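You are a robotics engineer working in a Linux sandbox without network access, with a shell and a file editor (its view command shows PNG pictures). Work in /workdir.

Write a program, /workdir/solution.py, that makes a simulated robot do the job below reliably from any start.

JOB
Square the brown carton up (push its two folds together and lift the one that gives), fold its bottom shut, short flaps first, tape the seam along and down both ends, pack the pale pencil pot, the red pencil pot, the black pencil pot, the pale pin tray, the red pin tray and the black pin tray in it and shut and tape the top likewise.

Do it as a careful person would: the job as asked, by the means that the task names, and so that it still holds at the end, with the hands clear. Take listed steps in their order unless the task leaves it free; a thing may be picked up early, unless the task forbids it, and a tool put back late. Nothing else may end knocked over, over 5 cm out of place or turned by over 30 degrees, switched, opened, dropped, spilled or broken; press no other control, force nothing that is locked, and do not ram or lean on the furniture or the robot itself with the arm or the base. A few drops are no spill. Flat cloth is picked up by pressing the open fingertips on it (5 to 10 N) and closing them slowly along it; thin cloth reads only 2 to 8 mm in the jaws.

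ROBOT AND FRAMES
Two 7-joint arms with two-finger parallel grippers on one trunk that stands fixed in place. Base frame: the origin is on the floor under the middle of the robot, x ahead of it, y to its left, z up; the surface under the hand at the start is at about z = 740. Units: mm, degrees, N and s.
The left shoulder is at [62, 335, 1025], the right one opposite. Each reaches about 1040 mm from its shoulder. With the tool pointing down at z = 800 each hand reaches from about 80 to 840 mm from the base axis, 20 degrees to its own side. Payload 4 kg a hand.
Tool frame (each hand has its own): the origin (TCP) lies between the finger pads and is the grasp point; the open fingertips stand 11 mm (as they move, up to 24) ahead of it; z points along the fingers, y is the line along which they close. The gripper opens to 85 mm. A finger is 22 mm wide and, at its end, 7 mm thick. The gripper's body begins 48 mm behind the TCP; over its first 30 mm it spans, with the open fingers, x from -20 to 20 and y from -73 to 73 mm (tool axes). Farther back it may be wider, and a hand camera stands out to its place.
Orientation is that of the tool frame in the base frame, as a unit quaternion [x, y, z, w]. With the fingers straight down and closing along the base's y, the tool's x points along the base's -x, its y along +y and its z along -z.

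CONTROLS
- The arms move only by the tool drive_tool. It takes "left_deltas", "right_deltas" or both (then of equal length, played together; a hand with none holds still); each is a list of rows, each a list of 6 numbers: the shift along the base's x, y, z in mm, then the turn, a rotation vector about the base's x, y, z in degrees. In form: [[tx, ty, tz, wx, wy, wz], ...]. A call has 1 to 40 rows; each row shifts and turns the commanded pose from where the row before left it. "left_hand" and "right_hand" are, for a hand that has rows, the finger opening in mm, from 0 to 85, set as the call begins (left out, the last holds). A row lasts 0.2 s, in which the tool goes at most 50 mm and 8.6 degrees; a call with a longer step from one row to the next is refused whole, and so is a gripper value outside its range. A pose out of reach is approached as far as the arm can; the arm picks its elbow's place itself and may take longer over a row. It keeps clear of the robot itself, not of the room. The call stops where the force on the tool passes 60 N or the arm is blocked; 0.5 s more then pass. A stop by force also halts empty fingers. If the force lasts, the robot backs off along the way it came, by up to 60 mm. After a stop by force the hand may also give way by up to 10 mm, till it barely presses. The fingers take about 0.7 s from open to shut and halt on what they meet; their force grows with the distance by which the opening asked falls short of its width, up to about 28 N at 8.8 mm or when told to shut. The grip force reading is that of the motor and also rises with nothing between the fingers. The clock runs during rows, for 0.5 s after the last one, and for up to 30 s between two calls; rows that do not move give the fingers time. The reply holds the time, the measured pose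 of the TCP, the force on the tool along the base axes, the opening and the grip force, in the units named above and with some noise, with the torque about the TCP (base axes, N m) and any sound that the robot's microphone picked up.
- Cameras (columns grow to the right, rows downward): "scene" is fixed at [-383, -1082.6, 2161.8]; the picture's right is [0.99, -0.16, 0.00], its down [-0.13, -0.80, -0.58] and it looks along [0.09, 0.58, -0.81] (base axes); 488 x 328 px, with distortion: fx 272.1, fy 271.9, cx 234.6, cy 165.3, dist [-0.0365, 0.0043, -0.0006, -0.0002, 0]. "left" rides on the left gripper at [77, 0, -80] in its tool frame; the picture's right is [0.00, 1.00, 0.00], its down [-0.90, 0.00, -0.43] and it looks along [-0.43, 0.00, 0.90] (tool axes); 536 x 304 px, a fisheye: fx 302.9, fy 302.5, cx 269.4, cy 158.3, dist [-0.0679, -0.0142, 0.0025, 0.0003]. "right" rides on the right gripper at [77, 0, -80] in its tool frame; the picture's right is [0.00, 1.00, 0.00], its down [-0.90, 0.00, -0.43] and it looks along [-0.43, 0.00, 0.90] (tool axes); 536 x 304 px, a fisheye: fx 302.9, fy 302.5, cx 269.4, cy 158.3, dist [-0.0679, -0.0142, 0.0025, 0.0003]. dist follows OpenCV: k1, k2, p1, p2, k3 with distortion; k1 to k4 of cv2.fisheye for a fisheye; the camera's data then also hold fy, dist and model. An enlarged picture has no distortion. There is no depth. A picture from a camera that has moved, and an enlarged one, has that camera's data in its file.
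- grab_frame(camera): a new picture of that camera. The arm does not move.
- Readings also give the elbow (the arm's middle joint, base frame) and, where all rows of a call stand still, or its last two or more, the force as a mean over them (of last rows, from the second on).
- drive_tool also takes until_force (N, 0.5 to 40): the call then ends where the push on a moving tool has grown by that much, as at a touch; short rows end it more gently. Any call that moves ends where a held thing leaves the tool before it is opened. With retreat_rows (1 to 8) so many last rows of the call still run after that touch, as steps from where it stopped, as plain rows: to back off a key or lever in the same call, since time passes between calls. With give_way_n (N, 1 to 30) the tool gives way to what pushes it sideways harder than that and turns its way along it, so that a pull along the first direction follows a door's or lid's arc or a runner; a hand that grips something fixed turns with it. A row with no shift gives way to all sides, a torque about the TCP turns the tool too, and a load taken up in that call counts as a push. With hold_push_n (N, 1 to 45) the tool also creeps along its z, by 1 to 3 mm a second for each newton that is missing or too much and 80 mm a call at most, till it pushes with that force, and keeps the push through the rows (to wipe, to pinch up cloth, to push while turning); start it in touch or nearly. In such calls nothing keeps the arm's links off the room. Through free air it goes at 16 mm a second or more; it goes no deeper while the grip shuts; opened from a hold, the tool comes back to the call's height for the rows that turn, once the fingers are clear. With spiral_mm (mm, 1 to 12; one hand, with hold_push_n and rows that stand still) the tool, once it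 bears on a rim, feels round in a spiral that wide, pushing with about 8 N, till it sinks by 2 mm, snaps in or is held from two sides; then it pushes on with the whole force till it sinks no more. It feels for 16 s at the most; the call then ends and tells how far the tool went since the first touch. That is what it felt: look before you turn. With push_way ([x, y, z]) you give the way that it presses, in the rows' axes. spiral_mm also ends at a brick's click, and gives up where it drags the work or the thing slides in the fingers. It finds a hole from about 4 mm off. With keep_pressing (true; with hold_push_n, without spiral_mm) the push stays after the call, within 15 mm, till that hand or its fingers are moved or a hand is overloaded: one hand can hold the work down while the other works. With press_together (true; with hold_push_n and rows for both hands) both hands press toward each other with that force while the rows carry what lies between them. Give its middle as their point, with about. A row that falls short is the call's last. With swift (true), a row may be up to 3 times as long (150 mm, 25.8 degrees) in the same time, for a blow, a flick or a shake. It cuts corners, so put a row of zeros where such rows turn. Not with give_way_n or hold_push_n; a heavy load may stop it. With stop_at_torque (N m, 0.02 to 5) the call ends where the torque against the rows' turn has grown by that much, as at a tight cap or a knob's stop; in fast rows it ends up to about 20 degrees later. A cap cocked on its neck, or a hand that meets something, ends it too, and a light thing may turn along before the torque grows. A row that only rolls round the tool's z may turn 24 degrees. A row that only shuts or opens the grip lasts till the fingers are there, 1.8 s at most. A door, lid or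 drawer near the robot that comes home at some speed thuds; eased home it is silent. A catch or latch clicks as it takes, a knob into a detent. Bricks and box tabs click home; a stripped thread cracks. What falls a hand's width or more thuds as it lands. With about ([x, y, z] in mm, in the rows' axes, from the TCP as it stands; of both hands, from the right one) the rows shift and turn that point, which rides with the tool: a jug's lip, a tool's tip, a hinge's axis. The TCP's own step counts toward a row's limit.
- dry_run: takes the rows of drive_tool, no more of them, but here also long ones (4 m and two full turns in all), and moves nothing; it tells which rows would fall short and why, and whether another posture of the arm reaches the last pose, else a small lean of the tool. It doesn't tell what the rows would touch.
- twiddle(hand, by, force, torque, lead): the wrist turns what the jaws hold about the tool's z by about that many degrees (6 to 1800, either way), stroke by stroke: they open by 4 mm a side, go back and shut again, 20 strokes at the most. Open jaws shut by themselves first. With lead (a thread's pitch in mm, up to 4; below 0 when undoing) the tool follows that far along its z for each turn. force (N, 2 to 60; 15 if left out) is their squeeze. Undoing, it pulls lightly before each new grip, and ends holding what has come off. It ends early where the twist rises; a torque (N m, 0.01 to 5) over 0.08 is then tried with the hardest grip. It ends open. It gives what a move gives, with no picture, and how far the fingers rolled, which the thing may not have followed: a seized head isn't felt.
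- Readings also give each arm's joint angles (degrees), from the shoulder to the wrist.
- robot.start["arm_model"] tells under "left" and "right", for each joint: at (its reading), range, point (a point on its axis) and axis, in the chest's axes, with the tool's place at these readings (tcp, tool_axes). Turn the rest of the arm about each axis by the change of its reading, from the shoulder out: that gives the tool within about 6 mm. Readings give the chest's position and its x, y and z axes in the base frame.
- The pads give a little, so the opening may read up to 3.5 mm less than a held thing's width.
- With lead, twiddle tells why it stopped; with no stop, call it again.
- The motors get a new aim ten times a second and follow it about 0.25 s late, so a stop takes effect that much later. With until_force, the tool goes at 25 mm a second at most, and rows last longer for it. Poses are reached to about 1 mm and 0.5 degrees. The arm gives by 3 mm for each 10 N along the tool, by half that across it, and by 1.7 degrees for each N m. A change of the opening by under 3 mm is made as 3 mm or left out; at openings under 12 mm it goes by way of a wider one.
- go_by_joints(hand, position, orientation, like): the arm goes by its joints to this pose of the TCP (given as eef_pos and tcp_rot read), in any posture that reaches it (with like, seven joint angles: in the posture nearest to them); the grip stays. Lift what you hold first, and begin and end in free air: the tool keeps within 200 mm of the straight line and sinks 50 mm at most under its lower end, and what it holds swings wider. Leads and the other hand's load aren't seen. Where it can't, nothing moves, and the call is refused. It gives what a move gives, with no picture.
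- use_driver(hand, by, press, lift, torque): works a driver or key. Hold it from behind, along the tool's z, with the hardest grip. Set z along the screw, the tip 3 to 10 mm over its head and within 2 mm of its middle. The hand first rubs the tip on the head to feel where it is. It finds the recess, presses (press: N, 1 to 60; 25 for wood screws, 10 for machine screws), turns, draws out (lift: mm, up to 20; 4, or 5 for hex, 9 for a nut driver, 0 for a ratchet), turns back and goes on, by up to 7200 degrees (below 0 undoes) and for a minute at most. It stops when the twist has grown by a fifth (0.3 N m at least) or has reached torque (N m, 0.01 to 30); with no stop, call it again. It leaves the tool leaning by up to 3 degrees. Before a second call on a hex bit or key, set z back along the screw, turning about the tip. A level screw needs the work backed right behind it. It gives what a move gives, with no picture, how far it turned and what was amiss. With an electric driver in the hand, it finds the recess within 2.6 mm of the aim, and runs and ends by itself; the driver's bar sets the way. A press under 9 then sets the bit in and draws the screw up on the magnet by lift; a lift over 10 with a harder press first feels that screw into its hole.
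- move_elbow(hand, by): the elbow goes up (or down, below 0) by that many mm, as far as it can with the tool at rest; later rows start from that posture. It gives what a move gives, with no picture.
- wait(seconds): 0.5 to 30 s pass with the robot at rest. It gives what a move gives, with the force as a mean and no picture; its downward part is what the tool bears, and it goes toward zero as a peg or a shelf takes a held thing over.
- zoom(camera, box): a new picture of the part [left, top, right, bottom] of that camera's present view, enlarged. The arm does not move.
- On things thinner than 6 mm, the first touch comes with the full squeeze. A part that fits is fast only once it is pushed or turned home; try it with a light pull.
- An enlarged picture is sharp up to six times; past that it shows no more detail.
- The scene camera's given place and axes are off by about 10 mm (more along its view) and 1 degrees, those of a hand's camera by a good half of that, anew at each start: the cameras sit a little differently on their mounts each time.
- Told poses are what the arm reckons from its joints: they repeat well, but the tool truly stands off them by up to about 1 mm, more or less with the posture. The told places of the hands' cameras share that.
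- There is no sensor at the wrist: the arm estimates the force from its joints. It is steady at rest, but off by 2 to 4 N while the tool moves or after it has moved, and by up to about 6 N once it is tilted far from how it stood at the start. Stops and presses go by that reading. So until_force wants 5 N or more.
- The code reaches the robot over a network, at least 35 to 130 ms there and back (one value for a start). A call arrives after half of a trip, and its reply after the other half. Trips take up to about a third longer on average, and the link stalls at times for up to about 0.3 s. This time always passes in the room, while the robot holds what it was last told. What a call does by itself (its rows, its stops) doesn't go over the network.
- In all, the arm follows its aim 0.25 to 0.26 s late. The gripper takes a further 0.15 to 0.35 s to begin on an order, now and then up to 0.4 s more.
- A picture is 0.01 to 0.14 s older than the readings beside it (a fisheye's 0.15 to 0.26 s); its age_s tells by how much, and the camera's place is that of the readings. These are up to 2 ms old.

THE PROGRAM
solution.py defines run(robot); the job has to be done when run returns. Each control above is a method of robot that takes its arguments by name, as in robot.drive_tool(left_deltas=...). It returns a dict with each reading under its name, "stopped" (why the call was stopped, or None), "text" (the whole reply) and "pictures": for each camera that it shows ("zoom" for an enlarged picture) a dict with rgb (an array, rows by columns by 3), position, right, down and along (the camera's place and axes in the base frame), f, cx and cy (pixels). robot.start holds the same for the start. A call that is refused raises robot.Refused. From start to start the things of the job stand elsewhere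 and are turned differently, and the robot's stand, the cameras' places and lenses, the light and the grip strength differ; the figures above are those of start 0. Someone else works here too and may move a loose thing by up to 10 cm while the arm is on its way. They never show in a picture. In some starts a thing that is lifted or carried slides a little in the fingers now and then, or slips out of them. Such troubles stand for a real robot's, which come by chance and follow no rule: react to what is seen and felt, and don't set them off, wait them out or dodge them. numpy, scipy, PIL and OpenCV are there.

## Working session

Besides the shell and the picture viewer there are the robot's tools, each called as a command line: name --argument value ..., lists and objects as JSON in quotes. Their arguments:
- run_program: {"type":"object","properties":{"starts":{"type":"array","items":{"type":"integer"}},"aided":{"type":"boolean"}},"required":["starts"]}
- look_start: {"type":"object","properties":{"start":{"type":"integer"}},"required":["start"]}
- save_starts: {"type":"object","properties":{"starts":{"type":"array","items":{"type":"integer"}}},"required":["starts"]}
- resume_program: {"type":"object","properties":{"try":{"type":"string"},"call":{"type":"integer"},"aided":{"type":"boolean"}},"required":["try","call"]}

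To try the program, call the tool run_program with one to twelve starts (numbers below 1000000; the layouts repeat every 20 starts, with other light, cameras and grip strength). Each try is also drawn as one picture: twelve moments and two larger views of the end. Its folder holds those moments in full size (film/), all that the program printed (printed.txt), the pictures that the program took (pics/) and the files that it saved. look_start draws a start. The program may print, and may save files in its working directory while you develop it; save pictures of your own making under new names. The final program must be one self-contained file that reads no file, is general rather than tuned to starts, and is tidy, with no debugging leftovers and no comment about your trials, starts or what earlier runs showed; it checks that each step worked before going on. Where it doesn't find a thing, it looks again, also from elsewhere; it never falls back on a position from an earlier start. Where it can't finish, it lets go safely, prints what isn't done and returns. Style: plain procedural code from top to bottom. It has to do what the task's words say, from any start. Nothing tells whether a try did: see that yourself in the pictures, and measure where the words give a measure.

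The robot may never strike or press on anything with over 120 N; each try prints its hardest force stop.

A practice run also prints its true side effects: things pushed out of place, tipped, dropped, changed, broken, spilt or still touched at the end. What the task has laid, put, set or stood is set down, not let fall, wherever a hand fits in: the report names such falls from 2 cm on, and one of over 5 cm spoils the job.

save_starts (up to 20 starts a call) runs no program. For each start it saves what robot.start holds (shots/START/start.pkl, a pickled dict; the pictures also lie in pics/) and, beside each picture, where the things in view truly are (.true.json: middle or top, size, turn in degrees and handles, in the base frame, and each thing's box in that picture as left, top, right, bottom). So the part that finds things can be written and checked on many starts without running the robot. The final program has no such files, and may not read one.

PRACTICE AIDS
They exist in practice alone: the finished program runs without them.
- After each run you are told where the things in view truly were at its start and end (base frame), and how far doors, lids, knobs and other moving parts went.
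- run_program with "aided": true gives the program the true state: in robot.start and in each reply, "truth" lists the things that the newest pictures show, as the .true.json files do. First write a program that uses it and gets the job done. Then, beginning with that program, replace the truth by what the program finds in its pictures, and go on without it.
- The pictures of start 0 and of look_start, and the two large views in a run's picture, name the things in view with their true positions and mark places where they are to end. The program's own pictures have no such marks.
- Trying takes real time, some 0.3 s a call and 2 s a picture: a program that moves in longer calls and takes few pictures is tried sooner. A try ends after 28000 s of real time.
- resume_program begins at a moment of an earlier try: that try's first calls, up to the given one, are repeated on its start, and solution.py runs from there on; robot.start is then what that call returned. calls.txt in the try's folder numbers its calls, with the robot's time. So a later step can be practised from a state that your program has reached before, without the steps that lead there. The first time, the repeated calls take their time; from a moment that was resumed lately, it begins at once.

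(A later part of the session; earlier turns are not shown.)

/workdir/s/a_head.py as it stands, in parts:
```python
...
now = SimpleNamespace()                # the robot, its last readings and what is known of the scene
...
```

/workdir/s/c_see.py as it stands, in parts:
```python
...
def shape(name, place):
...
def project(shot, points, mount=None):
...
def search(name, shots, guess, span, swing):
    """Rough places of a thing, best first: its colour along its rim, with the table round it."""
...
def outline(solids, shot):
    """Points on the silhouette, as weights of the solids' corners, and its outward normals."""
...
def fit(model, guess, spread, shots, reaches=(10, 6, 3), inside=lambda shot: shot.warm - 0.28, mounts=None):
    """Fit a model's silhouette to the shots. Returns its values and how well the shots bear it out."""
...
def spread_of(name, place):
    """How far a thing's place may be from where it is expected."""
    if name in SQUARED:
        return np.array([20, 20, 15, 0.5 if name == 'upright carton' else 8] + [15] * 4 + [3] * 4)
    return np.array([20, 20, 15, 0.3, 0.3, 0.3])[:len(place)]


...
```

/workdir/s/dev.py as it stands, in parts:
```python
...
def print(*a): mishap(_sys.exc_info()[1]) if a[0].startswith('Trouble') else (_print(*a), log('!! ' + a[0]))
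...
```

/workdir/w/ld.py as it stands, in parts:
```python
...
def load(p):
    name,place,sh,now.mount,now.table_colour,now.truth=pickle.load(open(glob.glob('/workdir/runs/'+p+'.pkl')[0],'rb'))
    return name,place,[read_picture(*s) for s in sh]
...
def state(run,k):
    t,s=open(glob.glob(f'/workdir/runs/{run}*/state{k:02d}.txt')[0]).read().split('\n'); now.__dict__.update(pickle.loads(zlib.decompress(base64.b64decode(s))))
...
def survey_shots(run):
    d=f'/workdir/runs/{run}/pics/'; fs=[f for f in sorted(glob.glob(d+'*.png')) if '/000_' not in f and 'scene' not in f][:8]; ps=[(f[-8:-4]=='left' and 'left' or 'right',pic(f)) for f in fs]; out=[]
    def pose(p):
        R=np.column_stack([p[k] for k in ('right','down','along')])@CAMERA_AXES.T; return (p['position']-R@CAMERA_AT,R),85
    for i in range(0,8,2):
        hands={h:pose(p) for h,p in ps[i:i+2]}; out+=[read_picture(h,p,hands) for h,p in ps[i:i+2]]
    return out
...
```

```bash
cd /workdir; cat s/d_plan.py
```

```text
# ---------------------------------------------------------------- poses of the hands at their work

def holding_at(point, rotation, offset):
    """The pose that has the tool-frame offset at the point."""
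    return point - rotation @ np.array(offset, float), rotation


def touching(point, normal, rotation, gap=0, finger=0):
    """The pose with the fingertips (or finger -1 or 1 alone) against a surface."""
    slope = np.abs(normal @ rotation)
    stand_off = 11 * slope[0] + (3.5 if finger else gap / 2 + 7) * slope[1]
    return holding_at(point + normal * stand_off, rotation, (0, finger * (gap / 2 + 3.5), tip_reach(gap)))


def view_pose(eye, target, picture_down):
    along = unit(np.subtract(target, eye))
    down = unit(picture_down - along * (picture_down @ along))
    return holding_at(np.array(eye, float), np.column_stack([np.cross(down, along), down, along]) @ CAMERA_AXES.T, CAMERA_AT)


def squaring_pose(hand, place, angle, apart=0):
    """Fingertips at a fold of the flat carton, its walls opened by angle; past square, it tips up."""
    u = heading(place[2])[0]
    foot = np.array([*place[:2], TABLE]) + u * np.interp(angle, [10, 70], [30, 110])
    squeeze, tipped = np.interp(angle, [2, 10, 25, 60], [10, 8, 3, 1]) - apart, max(0, angle - 82) * 47 / 53
    wall = angle - tipped
    if hand == 'left':
        lean, overlap = np.interp(angle, [15, 80, 100], [6, 15, 28]), 0
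        point = foot - u * (220 * cos(tipped) - squeeze + 3 * sin(wall)) + UP * (2.5 + 220 * sin(tipped))
    else:
        lean, overlap = np.interp(angle, [30, 80, 135], [10, -15, 0]), np.interp(angle, [25, 60], [0, 3])
        point = foot + u * (160 * cos(wall) - squeeze + 3 * sin(wall)) + UP * (3.1 + 160 * sin(wall))
    out = SIDE[hand] * u
    return holding_at(point, tool_axes(-UP * cos(lean) - out * sin(lean), out), (-11, 0, tip_reach(50) - overlap))


def dragging_pose(place, away, height):
    """Two fingertips over the flat carton, that far from its middle line."""
    u, v = heading(place[2])
    return touching(np.array([*place[:2], TABLE + height]) + 60 * u + away * v, UP, tool_axes(-UP, v), 85)


def carrying_height(place, goal_name, goal):
    """How high the carton's middle has to go for it to roll, and to pass over what is in its way."""
    corners = np.vstack([solid for thing in others(carton(), 'leaflet').items() for solid in shape(*thing)])
    in_the_way = any((np.abs((corners - [x, y, 0]) @ turn(UP, yaw))[:, :2] < [135, 175]).all(1).any()
                     for x, y, yaw in between(place[:3], goal[:3]))
    return TABLE + (125 if goal_name == 'upright carton' else 180) + 55 * in_the_way


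def carrying_path(hand, name, place, goal_name, goal, style):
    """A hand's path as it presses on an end wall and lifts the carton to goal. To give it a new attitude,
    it rolls it a quarter turn away from the robot."""
    lean, roll = style
    start, end = carton_frame(name, place)[0], carton_frame(goal_name, np.r_[goal[:3], 0])[0]
    u, v = heading(place[2])
    out, back = SIDE[hand] * u, UP * cos(roll) - v * sin(roll)
    rotation = tool_axes(-out * sin(lean) - back * cos(lean), back)
    spot = 110 * out + (25 * UP if name == 'lying carton' else 2 * UP - 25 * v)

    def pose(share, height, stand_off):
        rolled = turn(UP, share * (goal[2] - place[2])) @ turn(u, -90 * share * (goal_name != name))
        middle = np.r_[(start + share * (end - start))[:2], height]
        return holding_at(middle + rolled @ (spot + out * stand_off), rolled @ rotation, (11, 0, tip_reach(SPREAD)))
    top = carrying_height(place, goal_name, goal)
    return ([pose(0, start[2], 28), pose(0, start[2], -4)] + [pose(share, top, -4) for share in np.linspace(0, 1, 7)]
            + [pose(1, end[2] + 15, -4), pose(1, end[2], -4), pose(1, end[2], 28)])


def top_of(name):
    """The middle of the standing carton's top, at the height of the long flaps' hinges, and u and v."""
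    middle, axes = carton_frame(name, now.places[name])
    return middle + HALF_HEIGHT * UP, axes[:, 0], axes[:, 1]


def flap_face(top, out, short, angle, reach):
    """A point of an upper flap, reach from its hinge and folded in by angle, and its outer normal."""
    hinge = top + (112 * out - 4 * UP if short else 82 * out)
    return hinge + reach * (UP * cos(angle) - out * sin(angle)), out * cos(angle) + UP * sin(angle)


def gun_grip(slant):
    """The hand's pose on the handle in the gun's frame, slanted back from the roll's axle."""
    return np.array([-50.0, -17, 2]), tool_axes([sin(slant), 0, -cos(slant)], np.array([1.0, 0, 0]))


def on_lying_gun(place, grip):
    """The hand's pose on the gun as it lies on its plate or, overturned, on its roll."""
    rotation, mirror = turn(UP, place[2]), [1, -1 if len(place) > 3 else 1, 1]
    return np.array([*place[:2], GUN_HEIGHT]) + rotation @ (grip[0] * mirror), rotation @ grip[1]


def on_taping_gun(roller, u, pitch, grip):
    """The hand's pose with the gun's roller at that point and its handle pitched up from -u."""
    nose, back = u * cos(pitch) - UP * sin(pitch), u * sin(pitch) + UP * cos(pitch)
    rotation = np.column_stack([nose, back, np.cross(nose, back)])
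    return roller + rotation @ (grip[0] - ROLLER), rotation @ grip[1]


def rolling_pose(point, normal, u, pitch, grip, force):
    """The hand's pose that presses the roller on the point, allowing for how the arm and the grip give."""
    lever = on_taping_gun(0, u, pitch, grip)[0] / 145
    give = force * (0.35 * normal + np.cross(np.cross(lever, normal), lever))
    return on_taping_gun(point + 12 * normal - give, u, pitch, grip)


def roller_on_wall(top, u, grip, end, height, force, stand_off=0):
    point = top + end * (111.5 + stand_off) * u + height * UP
    return rolling_pose(point, end * u, u, 122 if end > 0 else np.interp(stand_off, [10, 95], [38, 58]), grip, force)


def roller_on_top(top, u, grip, along, pitch, force, stand_off=0):
    return rolling_pose(top + along * u + (2.5 + stand_off) * UP, UP, u, pitch, grip, force)


def taping_path(name, place):
    """The right hand's way, roughly, as it lays a strip of tape."""
    middle, axes = carton_frame(name, place)
    work = middle + HALF_HEIGHT * UP, axes[:, 0], gun_grip(50)
    return [roller_on_wall(*work, 1, 0, 0, 70), roller_on_wall(*work, 1, -LEG, 8),
            *[roller_on_top(*work, 0, pitch, 8) for pitch in (118, 92, 66, 40)],
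            roller_on_top(*work, -101, 38, 8), roller_on_wall(*work, -1, -LEG, 8)]


def steadying_poses(name, place):
    """The left hand's poses that hold the long flaps down for the tape: astride the seam, and beside it."""
    middle, axes = carton_frame(name, place)
    u, v, _ = axes.T
    spot = middle + (HALF_HEIGHT + 1.5) * UP - 60 * u
    return (touching(spot, UP, tool_axes(-UP * cos(35) + u * sin(35), UP), 80),
            touching(spot + 62 * v, UP, tool_axes(0.9 * u - 0.55 * v - UP, v)))


def overturning_path(place, roll):
    """The hand's path as it lifts the overturned gun by the end of its handle till it hangs in line with the
    fingers, rolls it half a turn and lays it down again, its nose first."""
    def about_nose(pose, angle, rise=0):
        return shifted(pose, 282 * (heading(place[2])[0] * (1 - cos(angle)) + UP * sin(angle)) + rise * UP)
    picks = [on_lying_gun(place, (HANDLE_END, gun_grip(42)[1] @ turn(UP, roll * share))) for share in np.linspace(0, 1, 5)]
    return ([shifted(picks[0], 100 * UP)] + [about_nose(picks[0], angle) for angle in (0, 15, 30, 45)]
            + [about_nose(pose, 50, 60) for pose in picks] + [about_nose(picks[-1], angle) for angle in range(55, -1, -5)])


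def laying_path(place):
    """The hand's path as it takes the gun that stands on its edge by its roll, and leans it toward its plate."""
    way = unit(turn(UP, place[2]) @ spin(place[3:]) @ -UP * [1, 1, 0])
    foot = np.r_[shape('tape gun', place)[0].mean(0)[:2], TABLE] + 27 * way
    leans = [turn(np.cross(UP, way), angle) for angle in range(0, 51, 10)]
    poses = [(foot + lean @ (88 * UP - 27 * way), lean @ tool_axes(-UP, heading(place[2])[0])) for lean in leans]
    return [shifted(poses[0], 100 * UP), *poses, shifted(poses[-1], 80 * leans[-1] @ UP)]


def pulling_path(place, shift, swerve):
    """The hand's path as two outstretched fingertips drag the gun by the top of its roll."""
    roll = shape('tape gun', place)[0]
    spot = np.r_[roll.mean(0)[:2], roll[:, 2].max()]
    way = turn(UP, swerve) @ unit((spot - SHOULDER['right']) * [1, 1, 0])
    pose = touching(spot, UP, tool_axes(way - UP, UP), 45)
    return [shifted(pose, 100 * UP - 40 * way)] + [shifted(pose, share * shift + rise * UP)
                                                   for share, rise in ((0, 15), (0, -7), (1, -7), (1, 60))]


def tipping_path(name, goal, leans, flip, quarter):
    """From above a fallen pot or tray, gripped across it, to goal. On the way the hand's lean may change
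    so that the side that lay ahead comes on top."""
    def pose(place, lean):
        u = heading(place[2] + 90 * quarter)[0]
        fingers = u * sin(lean) - UP * cos(lean)
        return shape(name, place)[0].mean(0) - 15 * fingers, tool_axes(fingers, flip * (u * cos(lean) + UP * sin(lean)))
    pick, put = pose(now.places[name], leans[0]), pose(tipped(goal, leans), leans[1])
    back = shifted(pick, -45 * pick[1][:, 2])
    above = shifted(back, UP * (110 + pick[0][2] - back[0][2]))
    return [above, back, pick, back, above, shifted(put, 110 * UP), put]


def width_of(name, quarter):
    """A pot's or tray's width, as it lies, between the fingers of tipping_path."""
    return np.ptp(shape(name, now.places[name])[0] @ heading(now.places[name][2] + 90 * quarter)[1])


def tipped(place, leans):
    """The place of a fallen pot or tray once the hand has changed its lean so, seen from the hand's side."""
    if leans[0] == leans[1]:
        return place
    return np.r_[place[:3], Rotation.from_matrix(spin([0, -90, 0]) @ spin(place[3:])).as_rotvec(degrees=True)]


def item_grip(name):
    """The hand's pose astride a wall of a pot or tray, in a frame under the thing's middle that is turned
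    like the carton it will stand in, and that frame's place in the carton: pots in a row at the far wall,
    trays at the near one. Each time its place is found blocked, a thing is given the next."""
    near, column = divmod((list(ITEMS).index(name) + now.blocked.count(name)) % 6, 3)
    row, toward_middle = np.multiply((44, -4.5) if ITEMS[name] is POT else (31, -12), -1 if near else 1)
    position = np.array([(23, 23, -23)[column], toward_middle, ITEMS[name][2] - 20 + tip_reach(0)])
    floor = (8, 4, 8)[column]
    return (position, tool_axes(-UP, np.array([0, toward_middle, 0]))), np.array([(-64, -4, 64)[column], row, floor])


def item_path(name, quarter, goal=None):
    """From above a pot or tray, gripped by one of its walls, to its place in the carton or to goal on the table."""
    (grip, slot), place, carton = item_grip(name), now.places[name], now.places['upright carton']
    at_table, in_carton = turn(UP, place[2] + 90 * quarter), turn(UP, carton[2])
    pick = np.array([*place[:2], TABLE]) + at_table @ grip[0], at_table @ grip[1]
    if goal is None:
        put = np.array([*carton[:2], TABLE]) + in_carton @ (slot + grip[0]), in_carton @ grip[1]
    else:
        put = shifted(pick, np.r_[goal[:2] - place[:2], 0])
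    low, high = 85 * UP, (2 * HALF_HEIGHT + FLAP + 25) * UP
    clear_of_leaflet = shifted(pick, [min(0, put[0][0] + 60 - pick[0][0]), 0, 0])
    path = [shifted(pick, 100 * UP), pick, shifted(pick, low)]
    if goal is not None:
        return path + [shifted(clear_of_leaflet, low), shifted(put, low), put]
    way = (clear_of_leaflet[0] - [*carton[:2], 0]) * [1, 1, 0]
    if np.linalg.norm(way) > 240:
        beside = shifted(clear_of_leaflet, 240 * unit(way) - way)
        path += [shifted(clear_of_leaflet, low), shifted(beside, low)]
    return path + [shifted(path[-1], high - low), shifted(put, high), put]


# ---------------------------------------------------------------- choosing places and grips

def skin(solids):
    """Points spread over the solids' surfaces."""
    points = []
    for solid in solids:
        if len(solid) == 8:
            edges = solid[[4, 2, 1]] - solid[0]
            grid = block(*[np.linspace(0, 1, min(9, int(np.linalg.norm(edge) / 22) + 2)) for edge in edges])
            solid = solid[0] + grid[(grid % 1 == 0).any(1)] @ edges
        points.append(solid)
    return np.vstack(points)


def hand_skin(poses, gap):
    points = skin(hand_blocks(gap))
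    return np.vstack([points @ rotation.T + position for position, rotation in poses])


def obstacles(places):
    """The bounding planes of each solid of these things."""
    return [np.unique(ConvexHull(solid).equations.round(3), axis=0)
            for name, place in places.items() for solid in shape(name, place)]


def clearance(points, planes):
    return min((points @ plane[:, :3].T + plane[:, 3]).max(1).min() for plane in planes)


def crowding(points, planes, room):
    """A cost that is 0 with room to spare and leaps at a touch."""
    clear = clearance(points, planes)
    return (4 * max(0, 1 - clear / room)) ** 2 + 50 * (clear < 1)


def stretch(hand, poses):
    """A cost for poses that bring the wrist too near the shoulder or too far from it."""
    spans = [np.linalg.norm(position - WRIST * rotation[:, 2] - SHOULDER[hand]) for position, rotation in poses]
    return (max(0, 285 - min(spans), max(spans) - 700) / 10) ** 2


def overhang(points):
    """How far the points reach past the table's edge."""
    return (points[:, :2] @ now.table_edges[:, :2].T + now.table_edges[:, 2]).max()


def cheapest(options, preference, *costs):
    """The option with the least sum of its preference and costs, and that sum. Cheap costs come first."""
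    queue = sorted((preference(option), 0, i) for i, option in enumerate(options))
    while queue[0][1] < len(costs):
        total, counted, i = queue.pop(0)
        insort(queue, (total + costs[counted](options[i]), counted + 1, i))
    return options[queue[0][2]], queue[0][0]


def between(first, second, count=5):
    return np.linspace(first, second, count)


def apart(first, second):
    return np.linalg.norm([*(first - second)[:2], 2 * ((first[2] - second[2] + 180) % 360 - 180)])


def sliding(name, goal):
    """A cost for coming too near other things while sliding to goal."""
    place, planes = now.places[name], obstacles(others(name))
    room = min(12, clearance(skin(shape(name, place)), planes)) - 2
    return max(0, room - clearance(skin([s for p in between(place, goal, 9) for s in shape(name, p)]), planes)) ** 2


def handy_place(in_the_way=lambda place: 0):
    """The nearest place to slide the gun to, where it is easy to take up or, if it has fallen, to put right."""
    gun, planes = now.places['tape gun'], obstacles(others('tape gun'))

    def path(place):
        if len(place) > 3:
            return laying_path(place)[1::3] if place[3] < 135 else overturning_path(place, 180)[1::4]
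        return [shifted(on_lying_gun(place, gun_grip(50)), rise * UP) for rise in (320, 0)]

    def straight_wrist(place):
        """Where the handle points at the shoulder, the wrist may come to bend the wrong way for taping."""
        bearing = np.degrees(np.arctan2(*(place[:2] - SHOULDER['right'][:2])[::-1]))
        return (max(0, 36 + bearing - place[2]) / 5) ** 2 * (len(place) == 3)

    def footing(place):
        body = skin(shape('tape gun', place))
        return ((max(0, overhang(body) + 25) / 4) ** 2 + stretch('right', path(place))
                + crowding(np.vstack([body, hand_skin(path(place)[1:], 45)]), planes, 25))
    options = [gun] + [np.r_[gun[:2] + (x, y), yaw, gun[3:]] for x in range(-160, 161, 40) for y in range(-200, 161, 40)
                       for yaw in (np.clip(gun[2], -25, 45), 0, 15, 30)]
    return cheapest(options, lambda p: (p != gun).any() * (1.5 + np.linalg.norm((p - gun)[:3] / [150, 150, 60])),
                    straight_wrist, in_the_way, footing, lambda p: sliding('tape gun', p),
                    lambda p: least_strain('right', path(p)) / 2)[0]


def parking_place():
    """A handy place for the gun that leaves room for the carton."""
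    at_fold = hand_skin([squaring_pose('right', now.places['flat carton'], 2, 45)], 50)
    return handy_place(lambda place: (max(0, np.vstack(shape('tape gun', place))[:, 1].max() + 480) / 25) ** 2
                       + crowding(at_fold, obstacles({'tape gun': place}), 10))


def home_place():
    """Where the gun lay at first or, if the carton stands close to that, a little aside."""
    planes = obstacles(others('tape gun'))

    def footing(place):
        body = skin(shape('tape gun', place))
        return (crowding(np.vstack([body, hand_skin([on_lying_gun(place, gun_grip(0))], 45)]), planes, 18)
                + sliding('tape gun', place) / 4)
    options = [now.gun_home + length * heading(yaw)[0] for length in (0, 9, 18, 27) for yaw in range(0, 360, 30)]
    return cheapest(options, lambda place: apart(place, now.gun_home) / 9, footing)[0]


def way_with_gun(path):
    """Waypoints that take the gun to the start of the path: clear of everything, no higher than need be,
    and turning it the way round that keeps the last joint in its range."""
    planes, bulk = obstacles(others('tape gun')) + [TABLE_TOP], skin(now.load + hand_blocks(22))
    start, present, ways = now.aim['right'], joints_of('right'), []
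    short, last_axis = turn_between(start[1], path[0][1]), forward('right', present[None])[3][0, 6]
    rotation_vector = min(short, short - 360 * unit(short + 1e-6),
                          key=lambda way: abs(present[6] + way @ last_axis + 65) + np.linalg.norm(way) / 2)
    for height, bulge in product((860, 900, 940, 990, 1040, 1090, 1150), (0, 80, 160)):
        first, last = raised('right', start, height)[0], raised('right', path[0], height)[0]
        ways.append([(first + share * (last - first) + [bulge * sin(180 * share), 0, 0],
                      spin(share * rotation_vector) @ start[1]) for share in np.linspace(0, 1, 13)])
    return cheapest(ways, lambda way: (way[6][0][2] - TABLE) / 25 + way[6][0][0] / 40 + stretch('right', way[1:-1]),
                    lambda way: crowding(np.vstack([bulk @ rotation.T + position for position, rotation in way]), planes, 40),
                    lambda way: strain('right', present[None], [start] + way + path)[0] / 2)[0]


def gun_hindrance(place):
    """The cost of taking the gun from above: of reaching for it, and of what stands in the hand's way."""
    on_edge = len(place) > 3 and place[3] < 135
    pose = laying_path(place)[1] if on_edge else on_lying_gun(place, gun_grip(0))
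    hand = hand_skin([shifted(pose, rise * UP) for rise in (0, 40, 80)], 85 if on_edge else 45)
    return stretch('right', [shifted(pose, 110 * UP)]) + 50 * (clearance(hand, obstacles(others('tape gun'))) < 1)


def pulling_choice():
    """The least shift that brings the gun to where it can be taken, and the hand's way to come at it."""
    def goal(shift):
        return np.r_[place[:2] + shift[:2], place[2:]]
    place, planes = now.places['tape gun'], obstacles(others('tape gun'))
    shift = cheapest([length * heading(yaw)[0] for length in (60, 90, 120, 160, 200) for yaw in range(0, 360, 15)],
                     lambda shift: np.linalg.norm(shift) / 40,
                     lambda shift: (max(0, overhang(skin(shape('tape gun', goal(shift)))) + 10) / 5) ** 2,
                     lambda shift: gun_hindrance(goal(0.6 * shift)), lambda shift: sliding('tape gun', goal(shift)))[0]
    return shift, cheapest(range(-90, 151, 30),
                           lambda swerve: abs(swerve) / 60 + stretch('right', pulling_path(place, shift, swerve)),
                           lambda swerve: crowding(hand_skin(pulling_path(place, shift, swerve), 45), planes, 20),
                           lambda swerve: least_strain('right', pulling_path(place, shift, swerve)))[0]


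def squared_place(flat):
    """Where the carton will lie on its side once it is squared."""
    return np.r_[flat[:2] + 18 * heading(flat[2])[0][:2], flat[2], 12, np.zeros(8)]


def squaring_place():
    """The nearest place for the flat carton where the fingers get at both folds, and after that at both ends."""
    carton, planes = now.places['flat carton'], obstacles(others('flat carton'))

    def paths(place):
        return {hand: [squaring_pose(hand, place, 2, 16)] + [squaring_pose(hand, place, a) for a in (40, 82, 135)]
                for hand in HANDS}

    def lifting(place):
        ends = 'lying carton', squared_place(place), 'inverted carton', place
        return sum(min(stretch(hand, carrying_path(hand, *ends, style)[:3]) for style in STYLES) for hand in HANDS)

    def dragging(place):
        return sliding('flat carton', place) + (max(0, overhang(skin(shape('flat carton', place))) - 25) / 5) ** 2
    options = [carton + shift for shift in product(range(-60, 61, 15), range(-120, 91, 15), (-20, -10, 0, 10))]
    return cheapest(options, lambda p: (p != carton).any() * (2 + np.linalg.norm((p - carton) / [40, 40, 10])),
                    lambda p: crowding(hand_skin(sum(paths(p).values(), []), 50), planes, 6), lifting, dragging,
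                    lambda p: sum(least_strain(hand, path) for hand, path in paths(p).items()) / 4)[0]


def carrying_style(hand, name, place, goal_name, goal, planes):
    """How the hand best leans and rolls to take the carton to goal, and the cost of that."""
    def path(style):
        return carrying_path(hand, name, place, goal_name, goal, style)
    return cheapest(STYLES, lambda style: (58 - style[0]) / 10 + stretch(hand, path(style)),
                    lambda style: crowding(hand_skin(path(style), SPREAD), planes + [TABLE_TOP], 12),
                    lambda style: least_strain(hand, path(style)[1::3] + path(style)[-1:]) / 2)


def carton_at(x, y, yaw, upper=(0, 0, 0, 0), lower=(0, 0, 0, 0)):
    return np.array([x, y, yaw, 0, *upper, *lower], float)


def resting_place(goal):
    """Where the carton lies on its side on its way to standing upright at goal."""
    return carton_at(*goal[:2] + 35 * heading(goal[2])[1][:2], goal[2], lower=goal[8:])


def taping_reach(place):
    """The cost of taping there: at the left end the right wrist lies far across, near the mast and the left arm."""
    u, v = heading(place[2])
    wrist = place[:2] - (460 * u + 190 * v)[:2]
    room_at_mast = 11 + 0.55 * wrist[0] - 0.4 * wrist[1] - 1.6 * place[2]
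    return ((max(0, 140 - room_at_mast) / 9) ** 2 + (max(0, wrist[1] - 80) / 45) ** 2
            + ((place[0] - 450) / 110) ** 2 + ((place[1] + 300) / 150) ** 2 + ((place[2] + 73) / 20) ** 2)


def work_place(name, goal_name):
    """Where to stand the carton: free all round, fit for taping, and where the hands can take it."""
    place, things = now.places[name], others(name)
    planes, leaflet = obstacles(things), obstacles({'leaflet': things['leaflet']})
    gun_home = obstacles({'tape gun': now.gun_home})
    gun_hand = hand_skin([on_lying_gun(now.gun_home, gun_grip(0))], 45)
    upright = goal_name == 'upright carton'

    def footing(goal):
        body = skin(shape(goal_name, goal))
        above = skin([block((-190, 190), (-170, 170), (75, 200))]) @ turn(UP, goal[2]).T + carton_frame(goal_name, goal)[0]
        cost = taping_reach(goal) + crowding(body, planes, 50 if upright else 25) + crowding(above, leaflet, 15)
        cost += stretch('left', [shifted(pose, 40 * UP) for pose in steadying_poses(goal_name, goal)])
        if upright:
            cost += crowding(skin(shape('lying carton', resting_place(goal))), planes, 15)
            leeway = np.r_[18 * unit(goal[:2] - now.gun_home[:2]), 0]
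            cost += crowding(body + leeway, gun_home, 16) + crowding(gun_hand - leeway, obstacles({goal_name: goal}), 12)
        return cost + max(0, overhang(body) + 20) ** 2

    def carrying(goal):
        stops = [(name, place)] + [('lying carton', resting_place(goal))] * upright + [(goal_name, goal)]
        return sum(carrying_style(hand, *first, *second, planes)[1]
                   for first, second in zip(stops, stops[1:]) for hand in HANDS) / 2
    options = [carton_at(*p, lower=(90 * upright,) * 4)
               for p in product(range(340, 601, 20), range(-420, -59, 20), (-90, -80, -70, -60))]
    options = sorted(sorted(options, key=taping_reach)[:600], key=footing)
    return cheapest([goal for yaw in (-90, -80, -70, -60) for goal in [o for o in options if o[2] == yaw][:4]],
                    footing, lambda goal: least_strain('right', taping_path(goal_name, goal)) / 3, carrying)[0]


def open_place(name, room):
    """A place within both hands' reach for a pot or tray, with that much room round it if there is any."""
    planes = obstacles(others(name))

    def footing(goal):
        body = skin(shape(name, goal))
        return crowding(body, planes, room) + max(0, overhang(body) + 40) ** 2
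    goals = [np.r_[x, y, now.places[name][2:]] for x in range(280, 561, 20) for y in range(-140, 201, 20)]
    return cheapest(goals, lambda goal: np.linalg.norm(goal[:2] - [420, 0]) / 60, footing)[0]


def tipping_choice(name):
    """The hand and the path's values that do best to give a fallen pot or tray a quarter turn, and their cost.
    Where it stands, or lies too close to something for that, it is only moved."""
    def path(option):
        return tipping_path(name, *option[1:])

    def preference(option):
        width, leans = width_of(name, option[4]), option[2]
        return (leans[0] == leans[1]) * (20 + abs(leans[0]) / 25 + 8 * (width > 75)) + stretch(option[0], path(option))
    planes, place = obstacles(others(name)), open_place(name, 110)
    ways = [((lean, lean), flip, quarter) for lean in (0, 25, -25, 45, -45) for flip in (1, -1) for quarter in (0, 1)]
    options = [(hand, place, *way) for hand in HANDS for way in ways]
    if len(place) > 3:
        options += [(hand, np.r_[place[:2], yaw, place[3:]], *way, 0) for hand in HANDS for yaw in range(-180, 180, 30)
                    for way in (((-20, 70), 1), ((-45, 45), 1), ((-45, 45), -1))]
    return cheapest(options, preference,
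                    lambda option: crowding(hand_skin(path(option), min(85, width_of(name, option[4]) + 18)), planes, 15),
                    lambda option: least_strain(option[0], path(option)))


def packing_choice(name):
    """The hand and the wall to grip that do best for a pot or tray, and their cost. Where no hand reaches both
    the thing and the carton, the choice also holds a place where the left hand leaves it for the right."""
    planes = obstacles(others(name))
    quarters = range(4) if ITEMS[name] is POT else (1, 3)

    def choice(hands, goal):
        return cheapest([(hand, quarter, goal) for hand in hands for quarter in quarters],
                        lambda option: stretch(option[0], item_path(name, *option[1:])),
                        lambda option: crowding(hand_skin(item_path(name, *option[1:])[:3], 24), planes, 8),
                        lambda option: least_strain(option[0], item_path(name, *option[1:])))
    direct = choice(HANDS, None)
    if direct[1] < 10:
        return direct
    relay = choice(['left'], open_place(name, 50))
    return relay if relay[1] + 6 < direct[1] else direct


def hemmed_in(name):
    """Whether a standing pot or tray has to be moved aside before a hand gets at one of its walls."""
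    cost = packing_choice(name)[1]
    return cost > 45 and tipping_choice(name)[1] < cost
```

```bash
cd /workdir; sed -n 335,425p s/e_job.py; cat w/ed.py; cat w/t20.py; cat s/dev.py | head -60; ls shots | head -30
```

```text
def attitudes(place):
    """The four ways up that the carton may be once its bottom is taped."""
    return [(name, carton_at(*place[:3], **{end: (90,) * 4})) for name, end in (
        ('lying carton', 'lower'), ('upright carton', 'lower'), ('lying carton', 'upper'), ('inverted carton', 'upper'))]


def squeeze():
    """The force with which the hands press on what is between them."""
    return (force_on('left') - force_on('right')) @ unit(now.aim['left'][0] - now.aim['right'][0]) / 2


def carry(goal_name, goal):
    """Take the carton between both hands to goal."""
    def paths():
        ends = name, now.places[name], goal_name, goal
        return {hand: carrying_path(hand, *ends, styles[hand]) for hand in HANDS}

    def approach():
        planes = obstacles(others(name))
        styles.update({hand: carrying_style(hand, name, now.places[name], goal_name, goal, planes)[0] for hand in HANDS})
        return {hand: [shifted(path[0], 130 * UP)] + path for hand, path in paths().items()}
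    name, styles = carton(), {}
    come_near(name, approach, SPREAD)
    descend({hand: path[:1] for hand, path in paths().items()})
    now.outcomes = attitudes(goal) if now.places[name][4:].max() > 60 else [(goal_name, goal), (name, now.places[name])]
    pressed, *legs, released = [{hand: [path[i]] for hand, path in paths().items()} for i in range(1, 12)]
    free = squeeze()
    move(pressed, step=6, rest=2, give=12)
    for leg in legs:
        report('carry', None, squeeze() - free, [])
        if squeeze() - free < 2.5:
            raise Failed('the carton is not fast between the hands')
        move(leg, step=5 if leg is legs[-1] else 18, swing=5, give=np.inf)
    move(released, step=6, give=12)
    if look_for(now.outcomes) != goal_name or apart(now.places[goal_name], goal) > 60:
        raise Failed('the carton has not come along')


def stand_bottom_up():
    carry('inverted carton', work_place(carton(), 'inverted carton'))


def stand_upright():
    if carton() == 'lying carton' and now.places[carton()][4] > 45:
        stand_bottom_up()
    if carton() == 'inverted carton':
        now.packing_place = work_place(carton(), 'upright carton')
        carry('lying carton', resting_place(now.packing_place))
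    carry('upright carton', now.packing_place)


# ---------------------------------------------------------------- the flaps

def with_flaps(name, *angles):
    return np.r_[now.places[name][:4], angles, now.places[name][8:]]


def look_at_flaps(name, *expected):
    """Find the carton afresh. Returns its upper flaps' angles: left, right, near and far."""
    look_for([(name, with_flaps(name, *(expected or now.places[name][4:8])))])
    now.places[name] = with_flaps(name, *flap_angles(name, now.shots))
    report(name, now.places[name], 0, [])
    return now.places[name][4:8]


def fold_flaps(name):
    """Fold the short flaps in and hold them, then fold the long flaps over them."""
    left, right, near, far = look_at_flaps(name)
    top, u, v = top_of(name)

    def leaning(angle, camera_side):
        return tool_axes(-UP * cos(angle) + u * sin(angle), camera_side)

    def short(hand, angle, stand_off=0, lean=-22):
        point, normal = flap_face(top + 26 * v, SIDE[hand] * u, True, angle,
                                  np.interp(angle, [55, 90], [64, 42 if hand == 'left' else 66]))
        point = point + normal * (1.5 + stand_off)
        if hand == 'left':
            return touching(point, normal, leaning(35, -u))
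        return touching(point, normal, leaning(lean, v), 85, 1)

    def long(hand, angle, press=0):
        """A push on its face would shove the light carton along, so a long flap is taken down by its edge."""
        out = SIDE[hand] * v
        point, _ = flap_face(top + (-68 if hand == 'left' else 45) * u, out, False, angle,
                             FLAP - np.interp(angle, [10, 35, 70], [7, 2.5, 0]))
        point = point + (1.5 * abs(sin(angle)) - press) * UP + np.interp(angle, [0, 60, 90], [2, 3, 18]) * out
        return touching(point, UP, leaning(35, v)) if hand == 'left' else touching(point, UP, leaning(0, v), 85)

import re
def F(f): return '/workdir/s/'+{'a':'a_head','b':'b_move','c':'c_see','d':'d_plan','e':'e_job','v':'dev'}[f]+'.py'
def sub(f,a,b):
    s=open(F(f)).read(); assert s.count(a)==1,(f,a,s.count(a)); open(F(f),'w').write(s.replace(a,b))
def subfn(f,name,new):
    s=open(F(f)).read(); i=s.index('\ndef %s('%name)+1; m=re.search(r'\n\n\n(?=\S)',s[i:]); j=i+m.start() if m else len(s.rstrip('\n'))
    new=new.strip('\n')
    open(F(f),'w').write(s[:i]+new+s[j:] if new else s[:i]+s[j+3:])
from ld import *
name,place,shots=load('086_start87/v093*'); print([t for t in now.truth if 'gun' in t['name']][0])
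for pitch in (44,47,50,53):
    lie=Rotation.from_matrix(spin([0,pitch,0])@spin([-90,0,0])).as_rotvec(degrees=True)
    g=np.r_[500,-514,156,lie]; p,s=fit(lambda p: shape(name,p),g,spread_of(name,g),shots,(12,8,4,3)); print(pitch,lie,p,s)
for run,k,name,place in (('086_start91',8,'pale pencil pot',[380,-100,-33,0,90,0]),('086_start85',9,'red pencil pot',[400,-20,-89,0,180,0]),('086_start88',9,'red pencil pot',[575,-204,-77,0,90,0])):
    state(run,k); now.places[name]=np.array(place,float); planes=obstacles(others(name)); goal=open_place(name,110)
    print(run,{n[:9]:p[:3].round().astype(int).tolist() for n,p in now.places.items()},goal)
    print(tipping_choice(name)); res=[]
    for hand in HANDS:
        for yaw in range(-180,180,30):
            for way in (((-20, 70), 1), ((-45, 45), 1), ((-45, 45), -1)):
                path=tipping_path(name,np.r_[goal[:2],yaw,goal[3:]],*way,0)
                c=[stretch(hand,path),crowding(hand_skin(path[:5],70),planes,15),crowding(hand_skin(path[5:],70),planes,15)]
                res.append((sum(c),hand,yaw,way,c,path))
    res.sort(key=lambda e:e[0])
    for r in res[:5]: print('  ',r[1:4],np.round(r[4],1),round(least_strain(r[1],r[5]),1))


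import pickle, base64, traceback, time as _time, zlib
np.set_printoptions(precision=1, suppress=True, linewidth=200)
def log(s): open('log.txt', 'a').write(s + '\n')
def truths():
    return {t['name'].replace('brown carton ', '').replace('brown carton', 'carton'): t for t in getattr(now, 'truth', [])}
def report(name, place, sure, shots, solids=None):
    T = truths(); s = ''
    if name in ITEMS or name == 'tape gun':
        t = T.get('red tape gun' if name == 'tape gun' else name)
        if t: per = 90 if 'pot' in name else 360 if 'gun' in name else 180; s = 'err %s' % np.r_[place[:2] - t['centre'][:2], (place[2] - t['yaw'] + per / 2) % per - per / 2]
    elif name in SQUARED:
        ws = [np.array(T[w]['centre']) for w in ('left wall', 'right wall') if w in T]
        if len(ws) == 2: s = 'err %s' % (carton_frame(name, place)[0] - (ws[0] + ws[1]) / 2)
        s += ' ' + ' '.join(f"{n.replace(' flap','').replace('bottom','B').replace('top','T').replace(' wall','W').replace(' ','')[0]}{n.split()[1][0]}={v['now']:.0f}" for n, v in sorted(T.items(), key=lambda e: e[0].split()[1:2]) if 'now' in v and n not in ('back wall', 'right wall'))
    elif name == 'grip' and 'red tape gun' in T:
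        t = T['red tape gun']; p, R = pose_of('right'); g = now.grip[0] + place[:3], spin(place[3:]) @ now.grip[1]; Rg = R @ g[1].T; pg = p - Rg @ g[0]
        s = 'true centre %s handle %s' % (Rg.T @ (t['centre'] - pg), Rg.T @ (t['handles'][0] - pg) - [-93.4, -17, 0])
    elif place is None: s = 'F %s %s' % (force_on('left'), force_on('right'))
    log('  %.0f %s %s %.2f %s' % (now.last['time'], name, '' if place is None else place.round().astype(int) if len(place) > 6 else place, sure, s))
    if shots:
        now.count += 1; ims = []
        for shot in shots:
            im = np.ascontiguousarray(shot.picture['rgb'][:, :, ::-1]); so = solids or shape(name, place)
            w, n = outline(so, shot)
            for q in project(shot, w @ np.vstack(so)): cv2.circle(im, tuple(q.round().astype(int).tolist()), 0, (0, 255, 255), -1)
            ims.append(im)
        cv2.imwrite('v%03d_%s.png' % (now.count, name.replace(' ', '_')), np.hstack(ims))
        pickle.dump((name, place, [(s.hand, s.picture, s.hands) for s in shots], now.mount, now.table_colour, now.truth), open('v%03d.pkl' % now.count, 'wb'))
def shoot(hand):
    r = now.robot.grab_frame(camera=hand)
    if now.truth_time != now.last['time']: now.truth, now.truth_time = [], now.last['time']
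    now.truth = now.truth + r.get('truth', [])
    hands = {h: (pose_of(h), gap_of(h)) for h in HANDS}
    shot = read_picture(hand, r['pictures'][hand], hands)
    return shot
KEEP = ('blocked', 'untidy', 'fallen', 'mount', 'table_colour', 'places', 'table_edges', 'gun_home', 'gun_parking', 'held', 'holder', 'taken_at', 'grip', 'load', 'packing_place', 'lie')
def run(robot):
    begin(robot); now.scene = SNAP and robot.grab_frame(camera="scene")["pictures"]["scene"]; now.count = 0; now.truth = []; now.truth_time = -1
    if STATE: now.__dict__.update(pickle.loads(zlib.decompress(base64.b64decode(STATE))))
    exec(PATCH)
    for i, (what, step) in list(enumerate(STEPS))[FIRST:LAST]:
        now.step = i; t0 = _time.process_time(); log('%d %s t %.1f' % (i, what, now.last['time']))
        try:
            if not attempt(what, step): _print('GAVE UP at', i, what); return
        except Exception:
            mishap(_sys.exc_info()[1], True); return
        open('state%02d.txt' % (i + 1), 'w').write('%s\n%s' % (now.last['time'], base64.b64encode(zlib.compress(pickle.dumps({k: getattr(now, k) for k in KEEP if hasattr(now, k)}))).decode()))
    if LAST > 17: withdraw(); _print('DONE', now.last['time'])
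import sys as _sys
class Enough(Exception): pass
def mishap(trouble, last=False):
    if trouble is None: return
    tb = traceback.extract_tb(_sys.exc_info()[2]); now.mishaps = getattr(now, 'mishaps', 0) + 1
    s = ' '.join(['%.0f' % now.last['time'], '>'.join('%s:%d' % (f.name, f.lineno) for f in tb[1:] if f.name not in ('attempt', '<lambda>')), str(trouble)[:110], *[l[:150] for l in now.last['text'].split('\n') if 'reach' in l or 'heard' in l]])
    _print(s); log('!! ' + s)
    if now.mishaps >= MISHAPS and not last: raise Enough()
_print = print
def print(*a): mishap(_sys.exc_info()[1]) if a[0].startswith('Trouble') else (_print(*a), log('!! ' + a[0]))
0
1
10
11
12
13
14
15
16
17
18
19
2
3
4
5
6
7
8
9
```

```bash
cd /workdir/w; ls ../shots/8 ../shots/8/pics; cat > t22.py <<'E'
from ld import *
T={}
for k in range(20):
    for f in glob.glob(f'/workdir/shots/{k}/**/*.true.json',recursive=True):
        j=json.load(open(f)); j=j if isinstance(j,list) else j.get('things',j)
        for t in j:
            if isinstance(t,dict) and t.get('name')=='leaflet': T[k]=t
for k,v in T.items(): print(k,{a:b for a,b in v.items() if a!='box'})
E
OMP_NUM_THREADS=1 python3 t22.py
```

```text
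../shots/8:
pics
start.pkl

../shots/8/pics:
000_left.json
000_left.png
000_left.true.json
000_right.json
000_right.png
000_right.true.json
000_scene.json
000_scene.png
000_scene.true.json
3 {'name': 'leaflet', 'centre': [707.0, -235.0, 873.0], 'size': [420.0, 193.0, 265.0], 'yaw': -90.0, 'tilt': 0, 'foot_top_z': [740.0, 1005.0]}
4 {'name': 'leaflet', 'centre': [732.0, -130.0, 873.0], 'size': [420.0, 193.0, 265.0], 'yaw': -83.0, 'tilt': 0, 'foot_top_z': [740.0, 1005.0]}
8 {'name': 'leaflet', 'centre': [689.0, -332.0, 873.0], 'size': [420.0, 193.0, 265.0], 'yaw': -90.0, 'tilt': 0, 'foot_top_z': [740.0, 1005.0]}
10 {'name': 'leaflet', 'centre': [737.0, -88.0, 873.0], 'size': [420.0, 193.0, 265.0], 'yaw': -94.0, 'tilt': 0, 'foot_top_z': [740.0, 1005.0]}
11 {'name': 'leaflet', 'centre': [707.0, -335.0, 873.0], 'size': [420.0, 193.0, 265.0], 'yaw': -90.0, 'tilt': 0, 'foot_top_z': [740.0, 1005.0]}
14 {'name': 'leaflet', 'centre': [653.0, -150.0, 873.0], 'size': [420.0, 193.0, 265.0], 'yaw': -87.0, 'tilt': 0, 'foot_top_z': [740.0, 1005.0]}
15 {'name': 'leaflet', 'centre': [737.0, -213.0, 873.0], 'size': [420.0, 193.0, 265.0], 'yaw': -82.0, 'tilt': 0, 'foot_top_z': [740.0, 1005.0]}
19 {'name': 'leaflet', 'centre': [680.0, -397.0, 873.0], 'size': [420.0, 193.0, 265.0], 'yaw': -99.0, 'tilt': 0, 'foot_top_z': [740.0, 1005.0]}
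```

```bash
cd /workdir/w; ls -d ../runs/08* | tr '\n' ' '; cat > t22.py <<'E'
from ld import *
ims=[]
for run,true in (('086_start88',(689,-332,-90)),('086_start81',None),('081_start59',(680,-397,-99))):
    state(run,1); shots=survey_shots(run); row=[]
    print(run,now.places['leaflet'])
    ps=search('leaflet',shots,np.array([740,-240,-90.]),280,36); print(' search',ps)
    for p in ps+([np.array(true,float)] if true else []):
        print('  ',p,fit(lambda p: shape('leaflet',p),p,spread_of('leaflet',p),shots,(12,8,4,3)))
    for s in (shots[2],shots[3],shots[5]):
        im=np.ascontiguousarray(s.picture['rgb'][:,:,::-1]); so=shape('leaflet',np.array(true,float) if true else now.places['leaflet']); w,n=outline(so,s)
        for q in project(s,w@np.vstack(so)): cv2.circle(im,tuple(q.round().astype(int).tolist()),1,(0,255,255),-1)
        row.append(im)
    ims.append(np.hstack(row))
cv2.imwrite('o.png',np.vstack(ims))
E
OMP_NUM_THREADS=1 python3 t22.py
```

```text
../runs/080_start28 ../runs/081_start40 ../runs/081_start41 ../runs/081_start42 ../runs/081_start44 ../runs/081_start45 ../runs/081_start49 ../runs/081_start50 ../runs/081_start52 ../runs/081_start53 ../runs/081_start55 ../runs/081_start58 ../runs/081_start59 ../runs/082_start53 ../runs/083_start64 ../runs/083_start65 ../runs/083_start66 ../runs/083_start67 ../runs/083_start69 ../runs/083_start70 ../runs/083_start72 ../runs/083_start73 ../runs/083_start74 ../runs/083_start76 ../runs/083_start77 ../runs/083_start78 ../runs/084_start74 ../runs/085_start70 ../runs/086_start80 ../runs/086_start81 ../runs/086_start82 ../runs/086_start83 ../runs/086_start84 ../runs/086_start85 ../runs/086_start86 ../runs/086_start87 ../runs/086_start88 ../runs/086_start89 ../runs/086_start90 ../runs/086_start91 086_start88 [1035.88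   12.07  -90.01]
 search [array([ 696., -340.,  -90.]), array([1016.,   12.,  -99.]), array([ 980.,    4., -108.])]
   [ 696. -340.  -90.] (array([ 692.4 , -332.16,  -90.43]), np.float64(0.7441860465116279))
   [1016.   12.  -99.] (array([1035.87,   12.07,  -89.96]), np.float64(0.9833333333333333))
   [ 980.    4. -108.] (array([1035.67,    4.01,  -89.97]), np.float64(0.9830508474576272))
   [ 689. -332.  -90.] (array([ 692.4 , -332.15,  -90.43]), np.float64(0.7441860465116279))
086_start81 [ 853.1  -268.87  -84.2 ]
 search [array([ 856., -276.,  -84.])]
   [ 856. -276.  -84.] (array([ 853.07, -268.87,  -84.2 ]), np.float64(0.8623481781376519))
081_start59 [1031.08  -71.92  -89.61]
 search [array([ 688., -400.,  -99.]), array([1020.,   24.,  -93.]), array([ 980.,   40., -111.])]
   [ 688. -400.  -99.] (array([ 683.92, -394.85,  -98.91]), np.float64(0.801452784503632))
   [1020.   24.  -93.] (array([1030.6 ,   24.05,  -89.81]), np.float64(0.9848484848484849))
   [ 980.   40. -111.] (array([1030.42,   40.18,  -89.88]), np.float64(0.9852941176470589))
   [ 680. -397.  -99.] (array([ 683.92, -394.84,  -98.91]), np.float64(0.801452784503632))
```

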